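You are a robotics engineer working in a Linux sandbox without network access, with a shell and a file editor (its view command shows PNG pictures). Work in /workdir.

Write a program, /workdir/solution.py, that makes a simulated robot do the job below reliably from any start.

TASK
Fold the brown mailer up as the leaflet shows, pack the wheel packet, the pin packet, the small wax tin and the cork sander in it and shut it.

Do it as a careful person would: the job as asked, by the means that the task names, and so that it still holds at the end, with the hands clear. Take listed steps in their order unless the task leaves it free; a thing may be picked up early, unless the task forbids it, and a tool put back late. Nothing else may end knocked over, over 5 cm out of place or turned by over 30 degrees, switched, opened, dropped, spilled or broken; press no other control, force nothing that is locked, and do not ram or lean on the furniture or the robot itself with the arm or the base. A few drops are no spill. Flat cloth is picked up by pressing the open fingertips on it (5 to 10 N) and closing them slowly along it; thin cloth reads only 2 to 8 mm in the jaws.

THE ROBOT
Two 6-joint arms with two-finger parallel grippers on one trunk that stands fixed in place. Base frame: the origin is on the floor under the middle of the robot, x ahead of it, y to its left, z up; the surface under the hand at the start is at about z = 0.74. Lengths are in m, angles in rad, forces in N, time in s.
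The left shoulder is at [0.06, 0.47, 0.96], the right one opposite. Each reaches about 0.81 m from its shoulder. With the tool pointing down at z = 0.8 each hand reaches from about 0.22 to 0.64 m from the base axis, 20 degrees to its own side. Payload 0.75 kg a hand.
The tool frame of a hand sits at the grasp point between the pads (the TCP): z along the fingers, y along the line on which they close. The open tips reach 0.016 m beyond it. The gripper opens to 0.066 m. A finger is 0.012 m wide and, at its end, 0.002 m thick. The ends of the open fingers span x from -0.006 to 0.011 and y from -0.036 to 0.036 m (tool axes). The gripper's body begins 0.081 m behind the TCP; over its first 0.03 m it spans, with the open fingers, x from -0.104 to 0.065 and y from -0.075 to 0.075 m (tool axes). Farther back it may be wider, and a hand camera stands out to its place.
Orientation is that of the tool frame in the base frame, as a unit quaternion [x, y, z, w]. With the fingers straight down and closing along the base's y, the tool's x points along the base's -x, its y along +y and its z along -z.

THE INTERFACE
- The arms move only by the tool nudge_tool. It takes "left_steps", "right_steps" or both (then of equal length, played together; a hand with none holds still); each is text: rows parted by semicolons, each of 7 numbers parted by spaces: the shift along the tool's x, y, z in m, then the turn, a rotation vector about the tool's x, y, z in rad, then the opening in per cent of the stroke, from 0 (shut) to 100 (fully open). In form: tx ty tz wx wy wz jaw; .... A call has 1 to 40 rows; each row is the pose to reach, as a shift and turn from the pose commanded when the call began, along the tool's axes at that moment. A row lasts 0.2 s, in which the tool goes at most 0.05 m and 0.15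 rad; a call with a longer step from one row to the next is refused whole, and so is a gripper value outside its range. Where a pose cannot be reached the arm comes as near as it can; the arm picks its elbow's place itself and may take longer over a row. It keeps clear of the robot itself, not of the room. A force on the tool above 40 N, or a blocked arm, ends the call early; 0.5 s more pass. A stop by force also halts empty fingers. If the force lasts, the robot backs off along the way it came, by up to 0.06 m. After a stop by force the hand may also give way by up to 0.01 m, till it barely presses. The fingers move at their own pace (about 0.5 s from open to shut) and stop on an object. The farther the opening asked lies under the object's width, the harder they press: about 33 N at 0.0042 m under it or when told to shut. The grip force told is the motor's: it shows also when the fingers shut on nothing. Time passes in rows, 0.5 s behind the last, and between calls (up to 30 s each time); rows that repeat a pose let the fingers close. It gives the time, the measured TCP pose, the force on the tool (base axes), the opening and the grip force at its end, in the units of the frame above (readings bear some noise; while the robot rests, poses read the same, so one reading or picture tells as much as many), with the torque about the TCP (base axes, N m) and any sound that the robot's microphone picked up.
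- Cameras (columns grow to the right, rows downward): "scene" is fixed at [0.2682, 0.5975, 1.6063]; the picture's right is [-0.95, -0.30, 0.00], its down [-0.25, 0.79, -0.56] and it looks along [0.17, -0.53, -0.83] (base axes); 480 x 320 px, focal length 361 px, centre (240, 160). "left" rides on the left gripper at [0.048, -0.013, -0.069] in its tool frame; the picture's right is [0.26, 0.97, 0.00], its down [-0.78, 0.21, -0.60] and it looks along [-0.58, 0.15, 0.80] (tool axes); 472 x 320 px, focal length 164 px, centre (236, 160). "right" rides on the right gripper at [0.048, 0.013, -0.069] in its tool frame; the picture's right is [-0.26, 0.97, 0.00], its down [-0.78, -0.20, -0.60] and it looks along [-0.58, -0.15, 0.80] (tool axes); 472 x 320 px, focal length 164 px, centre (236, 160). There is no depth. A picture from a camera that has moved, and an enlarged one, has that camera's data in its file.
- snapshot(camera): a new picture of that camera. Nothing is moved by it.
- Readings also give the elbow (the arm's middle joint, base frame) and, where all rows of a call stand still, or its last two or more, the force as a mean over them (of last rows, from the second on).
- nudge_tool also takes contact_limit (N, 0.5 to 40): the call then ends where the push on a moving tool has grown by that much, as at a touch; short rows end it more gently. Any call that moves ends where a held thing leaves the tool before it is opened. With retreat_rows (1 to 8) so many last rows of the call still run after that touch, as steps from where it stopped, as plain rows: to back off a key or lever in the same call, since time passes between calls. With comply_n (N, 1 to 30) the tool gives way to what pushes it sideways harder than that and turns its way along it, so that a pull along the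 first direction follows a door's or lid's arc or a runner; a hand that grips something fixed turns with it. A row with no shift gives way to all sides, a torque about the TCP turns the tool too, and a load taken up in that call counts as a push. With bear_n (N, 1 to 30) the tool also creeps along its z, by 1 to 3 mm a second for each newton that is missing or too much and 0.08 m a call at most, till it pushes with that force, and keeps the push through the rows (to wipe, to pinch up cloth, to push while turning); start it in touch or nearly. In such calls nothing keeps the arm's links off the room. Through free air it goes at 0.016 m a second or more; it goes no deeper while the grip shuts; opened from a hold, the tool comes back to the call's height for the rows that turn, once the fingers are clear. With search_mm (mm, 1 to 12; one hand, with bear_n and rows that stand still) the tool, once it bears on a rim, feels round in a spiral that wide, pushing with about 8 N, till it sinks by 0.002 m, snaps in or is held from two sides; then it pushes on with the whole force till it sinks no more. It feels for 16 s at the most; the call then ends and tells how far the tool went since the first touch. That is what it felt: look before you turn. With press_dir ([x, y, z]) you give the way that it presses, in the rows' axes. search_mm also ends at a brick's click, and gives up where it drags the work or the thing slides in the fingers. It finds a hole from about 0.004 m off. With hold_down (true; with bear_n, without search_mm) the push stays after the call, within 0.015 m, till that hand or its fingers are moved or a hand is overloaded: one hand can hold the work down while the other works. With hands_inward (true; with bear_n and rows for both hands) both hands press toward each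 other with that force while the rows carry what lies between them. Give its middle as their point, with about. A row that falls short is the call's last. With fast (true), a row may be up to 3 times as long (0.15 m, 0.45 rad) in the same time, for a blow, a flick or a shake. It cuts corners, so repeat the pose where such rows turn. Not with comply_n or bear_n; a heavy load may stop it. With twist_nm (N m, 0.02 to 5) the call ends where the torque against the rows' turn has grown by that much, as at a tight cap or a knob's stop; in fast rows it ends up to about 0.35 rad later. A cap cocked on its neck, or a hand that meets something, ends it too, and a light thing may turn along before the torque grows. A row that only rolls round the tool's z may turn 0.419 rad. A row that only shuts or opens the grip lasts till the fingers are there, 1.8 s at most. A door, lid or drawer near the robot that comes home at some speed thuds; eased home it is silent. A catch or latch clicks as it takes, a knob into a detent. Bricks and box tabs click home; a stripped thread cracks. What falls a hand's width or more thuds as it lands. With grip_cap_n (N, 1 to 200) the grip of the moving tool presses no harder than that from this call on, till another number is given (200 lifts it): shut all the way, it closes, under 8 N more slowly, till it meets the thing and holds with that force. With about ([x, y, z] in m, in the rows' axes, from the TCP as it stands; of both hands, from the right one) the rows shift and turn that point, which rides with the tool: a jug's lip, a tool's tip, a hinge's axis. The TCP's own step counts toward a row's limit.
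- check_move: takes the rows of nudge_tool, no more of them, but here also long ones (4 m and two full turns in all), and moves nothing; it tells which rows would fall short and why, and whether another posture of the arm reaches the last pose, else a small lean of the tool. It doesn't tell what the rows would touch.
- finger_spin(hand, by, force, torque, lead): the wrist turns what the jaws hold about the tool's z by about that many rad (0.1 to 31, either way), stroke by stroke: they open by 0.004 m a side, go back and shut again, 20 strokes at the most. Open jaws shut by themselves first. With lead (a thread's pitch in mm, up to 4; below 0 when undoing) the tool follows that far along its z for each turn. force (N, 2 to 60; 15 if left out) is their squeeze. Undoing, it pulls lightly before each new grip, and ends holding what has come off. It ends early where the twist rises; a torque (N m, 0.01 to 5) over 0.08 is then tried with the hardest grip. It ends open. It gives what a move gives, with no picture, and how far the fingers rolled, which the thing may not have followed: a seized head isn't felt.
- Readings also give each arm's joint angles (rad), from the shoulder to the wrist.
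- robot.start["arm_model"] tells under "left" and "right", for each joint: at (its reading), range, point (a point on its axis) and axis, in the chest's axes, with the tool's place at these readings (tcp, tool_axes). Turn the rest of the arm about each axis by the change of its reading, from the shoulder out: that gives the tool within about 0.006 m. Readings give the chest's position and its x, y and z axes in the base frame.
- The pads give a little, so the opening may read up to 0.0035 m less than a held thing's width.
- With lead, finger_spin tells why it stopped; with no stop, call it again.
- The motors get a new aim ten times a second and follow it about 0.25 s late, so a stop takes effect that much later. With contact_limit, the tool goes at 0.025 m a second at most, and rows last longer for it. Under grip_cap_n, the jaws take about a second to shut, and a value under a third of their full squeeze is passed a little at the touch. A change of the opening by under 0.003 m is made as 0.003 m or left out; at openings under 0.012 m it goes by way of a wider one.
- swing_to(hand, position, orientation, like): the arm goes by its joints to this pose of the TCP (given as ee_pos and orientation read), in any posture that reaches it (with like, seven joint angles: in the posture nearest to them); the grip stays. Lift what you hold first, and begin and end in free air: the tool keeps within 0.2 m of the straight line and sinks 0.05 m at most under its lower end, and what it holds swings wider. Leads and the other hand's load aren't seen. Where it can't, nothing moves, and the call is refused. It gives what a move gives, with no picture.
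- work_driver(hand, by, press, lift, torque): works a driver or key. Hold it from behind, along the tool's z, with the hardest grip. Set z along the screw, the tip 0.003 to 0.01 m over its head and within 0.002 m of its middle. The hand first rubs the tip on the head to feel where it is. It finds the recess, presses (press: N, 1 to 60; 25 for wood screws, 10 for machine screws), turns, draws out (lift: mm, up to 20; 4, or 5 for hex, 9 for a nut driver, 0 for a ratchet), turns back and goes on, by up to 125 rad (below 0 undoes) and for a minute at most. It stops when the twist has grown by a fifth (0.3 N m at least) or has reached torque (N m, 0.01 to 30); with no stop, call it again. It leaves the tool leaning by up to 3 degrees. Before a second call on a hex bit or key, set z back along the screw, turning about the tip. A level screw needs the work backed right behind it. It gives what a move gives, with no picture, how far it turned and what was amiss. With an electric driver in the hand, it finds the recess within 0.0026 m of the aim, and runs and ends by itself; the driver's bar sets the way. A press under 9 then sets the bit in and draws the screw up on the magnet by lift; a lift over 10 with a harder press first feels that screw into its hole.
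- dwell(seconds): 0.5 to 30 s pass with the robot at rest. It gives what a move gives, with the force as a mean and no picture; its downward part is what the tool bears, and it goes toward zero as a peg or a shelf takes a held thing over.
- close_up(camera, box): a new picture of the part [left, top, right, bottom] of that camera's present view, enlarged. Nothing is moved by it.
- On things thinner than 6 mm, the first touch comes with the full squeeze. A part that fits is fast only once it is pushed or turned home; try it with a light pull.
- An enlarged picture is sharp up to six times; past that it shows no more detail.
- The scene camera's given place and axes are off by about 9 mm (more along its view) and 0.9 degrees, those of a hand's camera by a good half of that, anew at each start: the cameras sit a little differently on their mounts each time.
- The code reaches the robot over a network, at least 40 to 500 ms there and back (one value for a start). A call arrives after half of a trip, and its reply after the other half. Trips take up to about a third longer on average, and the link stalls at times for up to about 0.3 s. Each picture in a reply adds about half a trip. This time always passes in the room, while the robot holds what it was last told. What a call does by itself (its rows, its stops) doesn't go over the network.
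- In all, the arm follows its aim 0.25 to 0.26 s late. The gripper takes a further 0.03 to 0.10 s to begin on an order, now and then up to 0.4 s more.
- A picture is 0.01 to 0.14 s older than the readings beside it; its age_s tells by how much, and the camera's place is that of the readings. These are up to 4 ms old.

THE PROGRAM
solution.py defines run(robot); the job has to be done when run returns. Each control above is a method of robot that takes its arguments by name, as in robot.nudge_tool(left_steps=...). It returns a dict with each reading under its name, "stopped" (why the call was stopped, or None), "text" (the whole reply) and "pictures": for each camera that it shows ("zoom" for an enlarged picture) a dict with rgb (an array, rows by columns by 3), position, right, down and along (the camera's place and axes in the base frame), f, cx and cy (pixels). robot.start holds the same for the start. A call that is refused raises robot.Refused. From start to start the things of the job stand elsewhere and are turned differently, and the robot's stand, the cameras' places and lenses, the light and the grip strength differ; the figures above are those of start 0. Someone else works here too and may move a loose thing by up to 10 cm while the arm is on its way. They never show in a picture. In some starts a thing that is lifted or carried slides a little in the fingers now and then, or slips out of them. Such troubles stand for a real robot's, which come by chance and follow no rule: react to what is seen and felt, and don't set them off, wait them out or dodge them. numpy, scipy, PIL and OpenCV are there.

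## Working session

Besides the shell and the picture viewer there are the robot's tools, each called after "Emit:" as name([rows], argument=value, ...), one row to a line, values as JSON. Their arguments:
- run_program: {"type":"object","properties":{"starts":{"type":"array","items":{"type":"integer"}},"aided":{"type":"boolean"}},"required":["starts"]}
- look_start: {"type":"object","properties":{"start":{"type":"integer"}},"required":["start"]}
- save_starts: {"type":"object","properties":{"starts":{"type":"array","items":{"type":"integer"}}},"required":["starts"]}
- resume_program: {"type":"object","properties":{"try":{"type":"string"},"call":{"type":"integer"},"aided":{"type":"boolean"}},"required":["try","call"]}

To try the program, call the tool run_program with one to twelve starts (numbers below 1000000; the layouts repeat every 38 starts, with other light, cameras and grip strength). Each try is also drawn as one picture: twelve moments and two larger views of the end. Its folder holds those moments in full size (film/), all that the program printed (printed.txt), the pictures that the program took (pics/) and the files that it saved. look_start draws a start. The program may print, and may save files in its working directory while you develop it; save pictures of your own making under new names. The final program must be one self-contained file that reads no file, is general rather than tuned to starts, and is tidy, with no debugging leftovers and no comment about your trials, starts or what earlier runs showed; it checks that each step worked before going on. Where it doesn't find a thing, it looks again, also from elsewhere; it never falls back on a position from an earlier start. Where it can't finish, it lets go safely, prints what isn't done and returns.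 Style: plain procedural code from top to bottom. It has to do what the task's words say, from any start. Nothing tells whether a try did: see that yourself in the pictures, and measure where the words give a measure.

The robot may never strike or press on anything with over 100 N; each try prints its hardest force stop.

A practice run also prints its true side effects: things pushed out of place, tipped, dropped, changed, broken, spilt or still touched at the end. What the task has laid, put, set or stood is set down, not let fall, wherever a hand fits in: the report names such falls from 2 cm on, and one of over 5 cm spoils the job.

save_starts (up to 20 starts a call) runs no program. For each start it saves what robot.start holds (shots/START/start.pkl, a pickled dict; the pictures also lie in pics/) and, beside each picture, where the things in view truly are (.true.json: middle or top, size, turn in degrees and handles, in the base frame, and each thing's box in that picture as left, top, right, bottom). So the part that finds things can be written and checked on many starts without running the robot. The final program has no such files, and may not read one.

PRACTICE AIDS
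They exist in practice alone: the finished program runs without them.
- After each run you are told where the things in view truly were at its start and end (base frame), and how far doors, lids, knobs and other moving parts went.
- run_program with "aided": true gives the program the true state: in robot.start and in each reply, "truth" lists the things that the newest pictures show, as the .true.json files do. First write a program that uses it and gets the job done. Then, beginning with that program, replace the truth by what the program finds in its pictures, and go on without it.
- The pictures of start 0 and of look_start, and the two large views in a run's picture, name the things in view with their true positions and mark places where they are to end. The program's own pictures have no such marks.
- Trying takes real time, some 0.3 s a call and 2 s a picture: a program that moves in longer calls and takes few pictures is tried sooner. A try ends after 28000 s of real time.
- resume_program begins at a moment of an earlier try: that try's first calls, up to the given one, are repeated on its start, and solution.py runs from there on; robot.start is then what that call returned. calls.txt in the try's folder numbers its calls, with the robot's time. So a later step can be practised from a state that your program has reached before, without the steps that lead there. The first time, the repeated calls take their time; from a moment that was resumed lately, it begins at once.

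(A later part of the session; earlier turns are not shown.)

```bash
cd /workdir; ls dev; wc -l dev/*.py
```

```text
arm.py
b.sh
base.py
clear.py
dbg.py
exp.py
exp_ears.py
exp_full.py
exp_walls.py
exp_wrap.py
exp_wrap2.py
exp_wrap3.py
exph.py
feas.py
flatfit.py
fold2.py
head.py
kin.py
ld.py
matplotlib_free.py
mock.py
model.py
moves.py
o.sh
plot.py
sheet.py
steps.py
top.py
x.sh
  174 dev/arm.py
  139 dev/base.py
   38 dev/clear.py
   32 dev/dbg.py
   29 dev/exp.py
   27 dev/exp_ears.py
   63 dev/exp_full.py
   35 dev/exp_walls.py
   47 dev/exp_wrap.py
   28 dev/exp_wrap2.py
   29 dev/exp_wrap3.py
   33 dev/exph.py
   18 dev/feas.py
   73 dev/flatfit.py
   56 dev/fold2.py
   24 dev/head.py
   51 dev/kin.py
    5 dev/ld.py
    6 dev/matplotlib_free.py
   94 dev/mock.py
   46 dev/model.py
  153 dev/moves.py
   15 dev/plot.py
   16 dev/sheet.py
  100 dev/steps.py
   14 dev/top.py
 1345 total
```

```bash
cd /workdir/dev; cat head.py kin.py arm.py
```

```text
import numpy as np
import cv2
from scipy.ndimage import map_coordinates
from scipy.spatial.transform import Rotation as Rot


def unit(v):
    v = np.asarray(v, float)
    return v / np.linalg.norm(v)


def rotv(v):
    return cv2.Rodrigues(np.asarray(v, float).reshape(3, 1))[0]


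def turn_of(R):
    return Rot.from_matrix(R).as_rotvec()


def frame(z, y):
    """Tool axes with the fingers along z, closing as nearly as may be along y."""
    z = unit(z)
    y = unit(np.asarray(y, float) - z * np.dot(y, z))
    return np.column_stack([np.cross(y, z), y, z])


SIDE = {'left': 1, 'right': -1}
UPPER, FORE, HAND, BEND = 0.3059, 0.2999, 0.1999, 0.1962


def shoulder(h):
    return np.array([0.06, 0.47 * SIDE[h], 0.96])


def joints(h, p, R, flip=False):
    """Joint angles (six) for a TCP pose, or None when the wrist is out of reach."""
    w = p - HAND * R[:, 2] - shoulder(h)
    d = np.linalg.norm(w)
    if not 0.1 < d < UPPER + FORE - 0.001:
        return None
    az = np.arctan2(w[1], w[0])
    line = np.arctan2(np.hypot(w[0], w[1]), w[2])
    upper = line - np.arccos((UPPER ** 2 + d * d - FORE ** 2) / (2 * UPPER * d))
    fore = line + np.arccos((FORE ** 2 + d * d - UPPER ** 2) / (2 * FORE * d))
    M = (rotv([0, 0, az]) @ rotv([0, fore, 0])).T @ R
    s = -1 if flip else 1
    roll = np.arctan2(s * M[1, 2], s * M[0, 2])
    pitch = s * np.arccos(np.clip(M[2, 2], -1, 1))
    spin = np.arctan2(s * M[2, 1], -s * M[2, 0])
    k = -SIDE[h]
    return np.array([k * az, upper - BEND, fore - upper + BEND, k * roll, pitch, k * spin])


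def pose_of(h, q):
    k = -SIDE[h]
    A = rotv([0, 0, k * q[0]])
    F = A @ rotv([0, q[1] + q[2], 0])
    R = F @ rotv([0, 0, k * q[3]]) @ rotv([0, q[4], 0]) @ rotv([0, 0, k * q[5]])
    return shoulder(h) + UPPER * (A @ rotv([0, q[1] + BEND, 0]))[:, 2] + FORE * F[:, 2] + HAND * R[:, 2], R


def jacobian(h, q):
    """Rows: TCP shift and turn (base axes) for a turn of each joint."""
    p, R = pose_of(h, q)
    J = np.zeros((6, 6))
    for j in range(6):
        p1, R1 = pose_of(h, q + 1e-6 * np.eye(6)[j])
        M = R1 @ R.T
        J[:, j] = np.r_[p1 - p, M[2, 1], M[0, 2], M[1, 0]] / 1e-6
    return J


def weight(q):
    """Gravity's moment on the shoulder, in kg m."""
    return 0.741 * np.sin(q[1] + BEND) + 0.453 * np.sin(q[1] + q[2]) + 0.09 * np.sin(q[1] + q[2] + q[4] * np.cos(q[3]))


TIP = np.array([0.0025, 0, 0.016])
UP = np.array([0, 0, 1.0])
STIFF = np.array([250.0, 265, 227, 30, 100, 30])
S = {}


class Trouble(Exception):
    pass


def note_readings(r):
    for h in SIDE:
        if h + '_ee_pos' in r:
            a = S[h]
            a['p'] = np.array(r[h + '_ee_pos'])
            a['R'] = Rot.from_quat(r[h + '_orientation']).as_matrix()
            a['q'] = np.delete(r[h + '_joint angles'], 2)
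            a['q'][:3] += np.linalg.lstsq(jacobian(h, a['q'])[:3, :3], a['p'] - pose_of(h, a['q'])[0], rcond=0.05)[0]
            a['f'] = np.array(r.get(h + '_mean force', r[h + '_ft_force']))
            a['gap'] = r[h + '_finger_gap']
    return r


def call(name, **args):
    return note_readings(getattr(S['robot'], name)(**args))


def tip_pose(h, q):
    """Where the fingertips truly are at these joint readings."""
    p, R = pose_of(h, q + S[h]['off'])
    return p + R @ TIP + S[h]['bias'], R


def tip(h):
    return tip_pose(h, S[h]['q'])[0]


def aim(h):
    return tip_pose(h, S[h]['want'])


def reading_for(h, P, R):
    q = joints(h, P - R @ TIP - S[h]['bias'], R)
    return None if q is None else q - S[h]['off']


def lag(h, q, way):
    """How far the command must lead each joint as it moves this way (-1 to 1) against its friction."""
    g = weight(q)
    friction = np.array([0.003, 0.003 + 0.019 * g, 0.007, 0.003, 0.005, 0.003])
    trim = S[h]['trim']
    return way * friction + np.array([0, 0.0 - 0.026 * g, -0.004, 0, 0, 0]) + np.where(way > 0, trim[0], trim[1]) * np.abs(way)


def settle(h):
    """Command the pose that the arm reads, so that the command is known again."""
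    a = S[h]
    a['cmd'] = a['p'], a['R']
    call('swing_to', hand=h, position=a['p'].tolist(), orientation=Rot.from_matrix(a['R']).as_quat().tolist())
    a['want'] = a['q'].copy()


def begin(robot):
    S['robot'] = robot
    for h in SIDE:
        S[h] = dict(off=np.zeros(6), mount=np.zeros(6), way=np.zeros(6), trim=np.zeros((2, 6)), push=np.zeros(3), bias=np.zeros(3))
    note_readings(robot.start)
    call('dwell', seconds=0.5)
    for h in SIDE:
        settle(h)
        S[h]['jaw'] = min(100.0, round(S[h]['gap'] / 0.066 * 100 + 0.4))


def line(h, points, step=0.03, turn=0.1):
    """Joint rows that take the fingertips straight through points, each (place, axes, opening)."""
    p, R = aim(h)
    rows = []
    for p1, R1, jaw in points:
        w = turn_of(R.T @ R1)
        n = max(1, int(np.ceil(max(np.linalg.norm(p1 - p) / step, np.linalg.norm(w) / turn) - 1e-6)))
        for k in range(1, n + 1):
            q = reading_for(h, p + (p1 - p) * k / n, R @ rotv(w * k / n))
            if q is None:
                raise Trouble('the %s arm cannot reach %s' % (h, np.round(p1, 3)))
            rows.append((q, jaw))
        p, R = p1, R1
    return rows


def sweep(h, q1, jaw, q0=None):
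    """Joint rows that turn all joints evenly to q1."""
    q0 = S[h]['want'] if q0 is None else q0
    n = int(max(np.abs(q1 - q0).max() / 0.1, np.abs((q1 - q0)[[1, 2, 4]].sum()) / 0.1,
                np.linalg.norm(pose_of(h, q1)[0] - pose_of(h, q0)[0]) / 0.035)) + 1
    return [(q0 + (q1 - q0) * k / n, jaw) for k in range(1, n + 1)]


def play(rows, push=None, learn=False, **options):
    """Play joint rows of one or both arms; push is the force that a hand is to exert from now on."""
    n = max(len(v) for v in rows.values())
    poses = {}
    for h, v in rows.items():
        a = S[h]
        a['push'] = np.asarray((push or {}).get(h, np.zeros(3)), float)
        last, poses[h] = a['q'], []
        for q, jaw in v + [v[-1]] * (n - len(v)):
            a['way'] = np.clip(a['way'] + (q - last) / 0.0015, -1, 1)
            lead = lag(h, q, a['way'])
            if a['push'].any():
                lead = lead + jacobian(h, q)[:3].T @ a['push'] / STIFF
            poses[h].append(pose_of(h, q + lead) + (jaw,))
            last = q
    steps = {h: [] for h in rows}
    for k in range(n):
        before = {h: steps[h][-1] if k else S[h]['cmd'] for h in rows}
        w = {h: turn_of(before[h][1].T @ poses[h][k][1]) for h in rows}
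        m = int(max(max(np.linalg.norm(poses[h][k][0] - before[h][0]) / 0.048, np.linalg.norm(w[h]) / 0.145) for h in rows)) + 1
        for h in rows:
            p, R = before[h][:2]
            steps[h] += [(p + (poses[h][k][0] - p) * i / m, R @ rotv(w[h] * i / m), poses[h][k][2]) for i in range(1, m + 1)]
    start = {h: S[h]['q'] for h in rows}
    k = 0
    while k < len(steps[h]):
        end = min(k + 40, len(steps[h]))
        for h in rows:
            while any(np.linalg.norm(turn_of(S[h]['cmd'][1].T @ R)) > 2.8 for _, R, _ in steps[h][k:end]):
                end -= 1
        text = {}
        for h in rows:
            p0, R0 = S[h]['cmd']
            text[h + '_steps'] = ';'.join(' '.join('%.6f' % x for x in [*(R0.T @ (p - p0)), *turn_of(R0.T @ R), jaw])
                                          for p, R, jaw in steps[h][k:end])
            S[h]['cmd'], S[h]['jaw'] = steps[h][end - 1][:2], steps[h][end - 1][2]
        r = call('nudge_tool', **text, **options)
        if r['stopped'] or 'out of reach' in r['text']:
            for h in rows:
                a = S[h]
                a['cmd'], a['want'], a['way'] = (a['p'], a['R']), a['q'].copy(), np.zeros(6)
            print('move cut short:', r['stopped'] or r['text'][r['text'].index('out of reach'):].split('\n')[0])
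            return False
        k = end
    for h, v in rows.items():
        a = S[h]
        a['want'] = v[-1][0]
        if learn:
            moved = (np.abs(a['way']) > 0.99) & ((a['q'] - start[h]) * a['way'] > 0.004)
            miss = np.clip(a['want'] - a['q'], -0.01, 0.01) * moved
            a['trim'] += 0.6 * np.array([miss * (a['way'] > 0), miss * (a['way'] < 0)])
    return True


def go(h, P, R=None, jaw=None, step=0.03, turn=0.1, push=None, **options):
    point = np.asarray(P, float), aim(h)[1] if R is None else R, S[h]['jaw'] if jaw is None else jaw
    return play({h: line(h, [point], step, turn)}, push=None if push is None else {h: push}, **options)


def swing(h, P, R, jaw=None):
    q = reading_for(h, np.asarray(P, float), R)
    if q is None:
        raise Trouble('the %s arm cannot reach %s' % (h, np.round(P, 3)))
    return play({h: sweep(h, q, S[h]['jaw'] if jaw is None else jaw)}, learn=True)


def grip(h, jaw, force=200):
    """Move only the fingers; gives the gap at which they come to rest."""
    S[h]['jaw'] = jaw
    for _ in range(4):
        gap = S[h]['gap']
        call('nudge_tool', **{h + '_steps': '0 0 0 0 0 0 %.1f' % jaw}, grip_cap_n=force)
        if abs(S[h]['gap'] - gap) < 0.001 or abs(S[h]['gap'] - 0.00066 * jaw) < 0.001:
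            break
    return S[h]['gap']
```

```bash
cd /workdir/dev; cat model.py dbg.py exph.py moves.py
```

```text
# The blank, in mm: u to the right, v toward the lid. Each panel: parent, a point on its crease, crease direction, outline.
CARD = 3.0
TABLE = 0.74


def mirrored(half):
    return half + [(-u, v) for u, v in half[::-1]]


PANELS = {
    'base': (None, None, None, mirrored([(93.3, -56.5), (93.3, 56.5)])),
    'front': ('base', (0, -56.5), (-1, 0), mirrored([(4.2, -104.6), (8.8, -108.6), (11, -114.8), (89.9, -114.8), (89.9, -56.5)])),
    'back': ('base', (0, 56.5), (1, 0), mirrored([(89.9, 56.5), (89.9, 114.4)])),
    'lid': ('back', (0, 114.4), (1, 0), mirrored([(82.2, 114.4), (82.2, 224.6)])),
    'flap': ('lid', (0, 224.3), (1, 0), mirrored([(77.3, 224.6), (77.2, 254.2), (75.5, 262.9), (70.7, 270.4), (62.7, 275.2), (55, 276.7)])),
}
EAR = [(89.9, 59.6), (137.8, 59.7), (141.8, 63.7), (141.8, 96.7), (117.6, 110.6), (89.9, 112.5)]
for tag, sign in (('R', 1), ('L', -1)):
    for name, parent, crease, outline in (
            ('outer', 'base', 93.3, [(93.3, -56.9), (99, -57.8), (151.3, -57.8), (151.3, 57.8), (99, 57.8), (93.3, 56.9)]),
            ('top', 'outer' + tag, 151.3, [(151.3, -53.7), (158, -53.5), (158, 53.5), (151.3, 53.7)]),
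            ('inner', 'top' + tag, 158, [(158, -53.5), (213.5, -50.6), (213.5, 50.6), (158, 53.5)]),
            ('earF', 'front', 89.9, [(u, -v) for u, v in EAR[::-1]]),
            ('earB', 'back', 89.9, EAR),
            ('wing', 'lid', 81.9, [(82.2, 117.5), (91.2, 119), (98.8, 123), (106.5, 129.3), (114.6, 138.8), (123.3, 150.9),
                                   (130.4, 163.7), (130.4, 200.8), (82.2, 217.6)])):
        PANELS[name + tag] = (parent, (sign * crease, 0), (0, -sign), [(sign * u, v) for u, v in outline[::sign]])
SLOTS = [[(a * 84.2, b * 17.8), (a * 84.2, b * 41.4), (a * 88.9, b * 41.4), (a * 88.9, b * 17.8)][::a * b] for a in (1, -1) for b in (1, -1)]


def fold(angles):
    """Each panel's rotation and offset in the mailer's frame, for crease angles in degrees."""
    out = {}
    for name, (parent, at, axis, _) in PANELS.items():
        if parent is None:
            out[name] = np.eye(3), np.zeros(3)
            continue
        R0, t0 = out[parent]
        c, s = np.cos(np.radians(angles.get(name, 0))), np.sin(np.radians(angles.get(name, 0)))
        x, y = axis
        R = np.array([[c + x * x * (1 - c), 0, y * s], [0, c + y * y * (1 - c), -x * s], [-y * s, x * s, c]])
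        p = np.array([at[0], at[1], CARD / 2])
        out[name] = R0 @ R, t0 + R0 @ (p - R @ p)
    return out


# ---- development helpers ----
import pickle
np.set_printoptions(precision=4, suppress=True, linewidth=160)
LOG=[]; TR={}; SEEN=[]
OUT=open('out.txt','w')
def print(*a):
    OUT.write(' '.join(str(x) for x in a)+'\n'); OUT.flush()
SHORT={'front wall':'front','back wall':'back','lid':'lid','tuck flap':'flap'}
for _s,_t in(('left','L'),('right','R')):
    SHORT.update({_s+' outer wall':'outer'+_t,_s+' wall top':'top'+_t,_s+' inner wall':'inner'+_t,_s+' front ear':'earF'+_t,_s+' back ear':'earB'+_t,_s+' lid wing':'wing'+_t})
def _truth(r):
    if 'truth' in r:
        SEEN.clear()
        for t in r['truth']:
            n=t['name'].replace('brown mailer ',''); n=SHORT.get(n,n); TR[n]=t; SEEN.append(n)
def call(name, **args):
    r=note_readings(getattr(S['robot'], name)(**args)); _truth(r); S['t']=r.get('t',S.get('t',0))
    r['state']={h:{k:np.copy(S[h][k]) for k in('off','mount','way','q','want') if k in S[h]} for h in SIDE}
    LOG.append((name,args,r))
    for l in r['text'].split('\n'):
        if 'sound' in l or 'click' in l or 'heard' in l: print('   SOUND',l)
    return r
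def save(): pickle.dump(LOG,open('log.pkl','wb'))
def tangles(names=None):
    return ' '.join('%s=%.0f'%(n,TR[n]['now']) for n in sorted(SEEN) if 'now' in TR[n] and (abs(TR[n]['now'])>.7 if names is None else n in names))
def tframe():
    m=TR['brown mailer']; return np.array([m['centre'][0],m['centre'][1],.74]),rotv([0,0,np.radians(m['yaw'])])
def rep(tag,h='left'):
    m=TR.get('brown mailer'); B=S['B']
    print('#%d'%len(LOG),tag,h[0],np.round(B.T@(tip(h)-S['c'])*1000,1),'F',np.round(B.T@S[h]['f']),'g%.1f'%(S[h]['gap']*1000),*(['| box',np.round(B.T@(np.array(m['centre'])-S['c'])*1000),m['yaw'],m['tilt'],tangles()] if m else []))


def W(u,v,z): return S['c']+S['B']@np.array([u,v,z])/1000
def D(u,v,z): return S['B']@np.array([u,v,z],float)
def tl(d,t):
    t=np.radians(t); return unit(D(d[0],d[1],0))*np.sin(t)-np.array([0,0,np.cos(t)])
def best(h,p,z,y):
    c=[]
    for s in (1,-1):
        R=frame(z,s*np.asarray(y)); q=reading_for(h,p,R)
        if q is not None: c.append((abs(q[5]),s,R))
    return min(c)[2]
def radial(h,P,t,spin=0):
    d=P-shoulder(h); d[2]=0; d=unit(d); t=np.radians(t)
    return frame(d*np.sin(t)-np.array([0,0,np.cos(t)]),np.cross([0,0,1],d))@rotv([0,0,spin])
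def project(pic, P):
    d = np.asarray(P) - pic['position']
    z = d @ pic['along']
    return np.stack([pic['cx'] + pic['f'] * (d @ pic['right']) / z, pic['cy'] + pic['f'] * (d @ pic['down']) / z], -1)
def snap(c): return call('snapshot', camera=c)['pictures'][c]
def zoom(c, box): return call('close_up', camera=c, box=[float(b) for b in box])['pictures']['zoom']
def scenezoom(P, half=45):
    c = np.clip(project(S['scene'], P), [half, half / 1.5], [480 - half, 320 - half / 1.5])
    return zoom('scene', [c[0] - half, c[1] - half / 1.5, c[0] + half, c[1] + half / 1.5])
def setup(robot):
    robot_is_mock='G' in vars(robot); S['mock']=robot_is_mock
    _truth(robot.start); begin(robot)
    S['scene']=snap('scene'); S['angles']={}
    S['c'],S['B']=tframe()
    S['left']['off']=np.radians([2.2,1.5,-1.6,-7.1,1.9,1.0]); S['right']['off']=np.radians([-.5,-.9,1.6,1.8,-1.6,.6])
    S['left']['bias'][2]=.0022; S['right']['bias'][2]=-.0019
def locate():
    if not S['mock']: S['c'],S['B']=tframe()


def land(h, P, above=0.006, force=6):
    """Lower the fingertips onto whatever lies at P until they press lightly."""
    go(h, P + UP * (above + 0.012), step=0.015, learn=True)
    go(h, P + UP * above, step=0.006, learn=True)
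    free = S[h]['f'][2]
    for z in np.arange(above - 0.0015, -0.012, -0.0015):
        go(h, P + UP * z)
        if S[h]['f'][2] - free > force:
            return
    raise Trouble('the %s hand felt nothing where the mailer should lie' % h)


def bear(h, points, force, **options):
    """Follow the points while pushing straight down with this force."""
    return play({h: line(h, points, **options)}, bear_n=force, press_dir=(S[h]['cmd'][1].T @ -UP).tolist())


def away(h, shift):
    """Draw the hand off; the robot stops once where a held thing leaves the fingers."""
    P = aim(h)[0] + shift
    for _ in range(2):
        if go(h, P, step=0.015):
            return


def finger(h, d):
    """The tip of the finger that lies toward d."""
    P, R = tip_pose(h, S[h]['q'])
    return P + R[:, 1] * np.sign(R[:, 1] @ d) * S[h]['gap'] / 2


def fing(h, d):
    c, B = tframe()
    print('      A', np.round(B.T @ (finger(h, -d) - c) * 1000, 1), 'B', np.round(B.T @ (finger(h, d) - c) * 1000, 1), np.round(B.T @ S[h]['f']), 'g%.1f' % (S[h]['gap'] * 1000), tangles())


def pinch_roll(edge, inward, roll, cap, give, h='left', clear=6, lean=0):
    """Raise a flat panel: one finger presses behind its crease, the other takes its edge, and the hand rolls."""
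    d = D(*inward, 0)
    axis = np.cross(UP, d)
    pivot = W(*edge, CARD) + d * (0.066 - clear / 1000)
    R = best(h, pivot, tl((0, 1), lean), d)

    def pose(a, jaw=100):
        M = rotv(axis * np.radians(a))
        return pivot - M @ d * 0.033, M @ R, jaw

    def heights(a, force=12):
        bear(h, [pose(a)] * 3, force)
        return finger(h, -d)[2], finger(h, d)[2]

    P0, R0, _ = pose(-5)
    swing(h, P0 + UP * 0.08, R0, 100)
    grip(h, 100, cap)
    land(h, P0 + UP * 0.003, force=4)
    pivot = pivot + aim(h)[0] - P0
    table, a = heights(-5)[0], 0.5
    A, card = heights(a)
    B = card
    print('   step %.1f' % ((card - table) * 1000))
    held = card - table > 0.0015 or S['mock']
    if held:
        for _ in range(4):
            miss = (A - table) - (B - card) - 0.0007
            if abs(miss) < 0.00025:
                break
            a -= 0.8 * np.degrees(miss / 0.066)
            A, B = heights(a, 14)
        held = grip(h, 66, cap) > 0.047 or S['mock']; fing(h, d)
    if held:
        jaw = (S[h]['gap'] - give) / 0.00066
        bear(h, [pose(a + (roll - a) * (k / 36) ** 1.6, jaw) for k in range(1, 37)], 10); fing(h, d)
    away(h, UP * 0.05 + d * 0.01); settle(h); rep('off')
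    return held


def panel_pose(hold, angles, back=0, gap=0):
    """The hand on a panel (name, place, heading, side), turned back about the fingertip on the panel's outer face."""
    panel, at, heading, sign = hold
    M, t = fold(angles)[panel]
    normal, z, back = S['B'] @ M[:, 2], S['B'] @ M @ unit([*heading, 0]), np.radians(back)
    y, z = np.cos(back) * normal - np.sin(back) * z, np.cos(back) * z + np.sin(back) * normal
    P = W(*(M @ [*at, CARD / 2] + t))
    if gap:
        P = P - normal * 0.0015 + y * gap / 2000
    return P, frame(z, sign * y), min(100, gap / 0.66)


def between(a, b, step=4):
    """Crease angles on the way from a to b."""
    n = int(max(abs(b.get(k, 0) - a.get(k, 0)) for k in {**a, **b}) / step) + 1
    return [{k: a.get(k, 0) + (b.get(k, 0) - a.get(k, 0)) * i / n for k in {**a, **b}} for i in range(1, n + 1)]


def take(hold, angles, gap=44, h='left', back=0.035):
    P, R, _ = panel_pose(hold, angles)
    before = P - unit(R[:, 2] * [1, 1, 0]) * back
    swing(h, before + UP * 0.07, R, gap / 0.66)
    go(h, before, step=0.01, learn=True)
    go(h, P, step=0.006); rep('at edge')
    grip(h, 0); rep('gripped')
    if not 0.001 < S[h]['gap'] < 0.008: raise Trouble('missed')


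def bend(hold, path, h='left'):
    for a, b in zip(path, path[1:]):
        S["angles"].update({k: np.nan for k in b})
        play({h: line(h, [panel_pose(hold, c) for c in between(a, b)])}); rep('bend')
        S['angles'].update(b)


def let_go(gap=24, h='left', back=0.05):
    grip(h, gap / 0.66)
    P, R = aim(h)
    away(h, -R[:, 2] * back); rep('off')


def carry(c1, yaw1, h='left', **options):
    """Move the hand so that the mailer, held by it, comes to this place and heading."""
    P, R = aim(h)
    c0, B0 = S['c'], S['B']
    c1 = np.array([*c1, TABLE])
    turn = turn_of(rotv([0, 0, np.radians(yaw1)]) @ B0.T)
    points = [(c0 + (c1 - c0) * s + rotv(turn * s) @ (P - c0), rotv(turn * s) @ R, S[h]['jaw']) for s in np.linspace(0, 1, 9)[1:]]
    play({h: line(h, points, step=0.01, turn=0.05)}, **options)
    S['c'], S['B'] = c1, rotv(turn) @ B0


def drag(at, c1, yaw1, h='left'):
    P = W(*at, 3)
    swing(h, P + UP * 0.08, best(h, P, -UP, D(0, 1, 0)), 100)
    land(h, P, force=4); rep('on')
    carry(c1, yaw1, bear_n=6); rep('dragged')
    go(h, aim(h)[0] + UP * 0.06); settle(h)


def hold_down(at, force=16, h='right'):
    """Pin the mailer to the table with the open fingertips of the idle hand."""
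    P = W(*at, CARD)
    tilt = np.interp(np.hypot(*(P - shoulder(h))[:2]), [0.55, 0.64, 0.72], [5, 28, 47])
    R = radial(h, P, tilt)
    swing(h, P + UP * 0.16 + D(0.04 * np.sign(at[0]), 0, 0), R, 100)
    land(h, P, force=4)
    play({h: line(h, [(aim(h)[0], R, 100)] * 6)}, bear_n=force, press_dir=(S[h]['cmd'][1].T @ -UP).tolist(), hold_down=True)
    rep('held', h)


def on_face(panel, at, angles, off=0):
    """The point off mm beyond a panel's outer face."""
    M, t = fold(angles)[panel]
    return W(*(M @ [*at, -off] + t))
```

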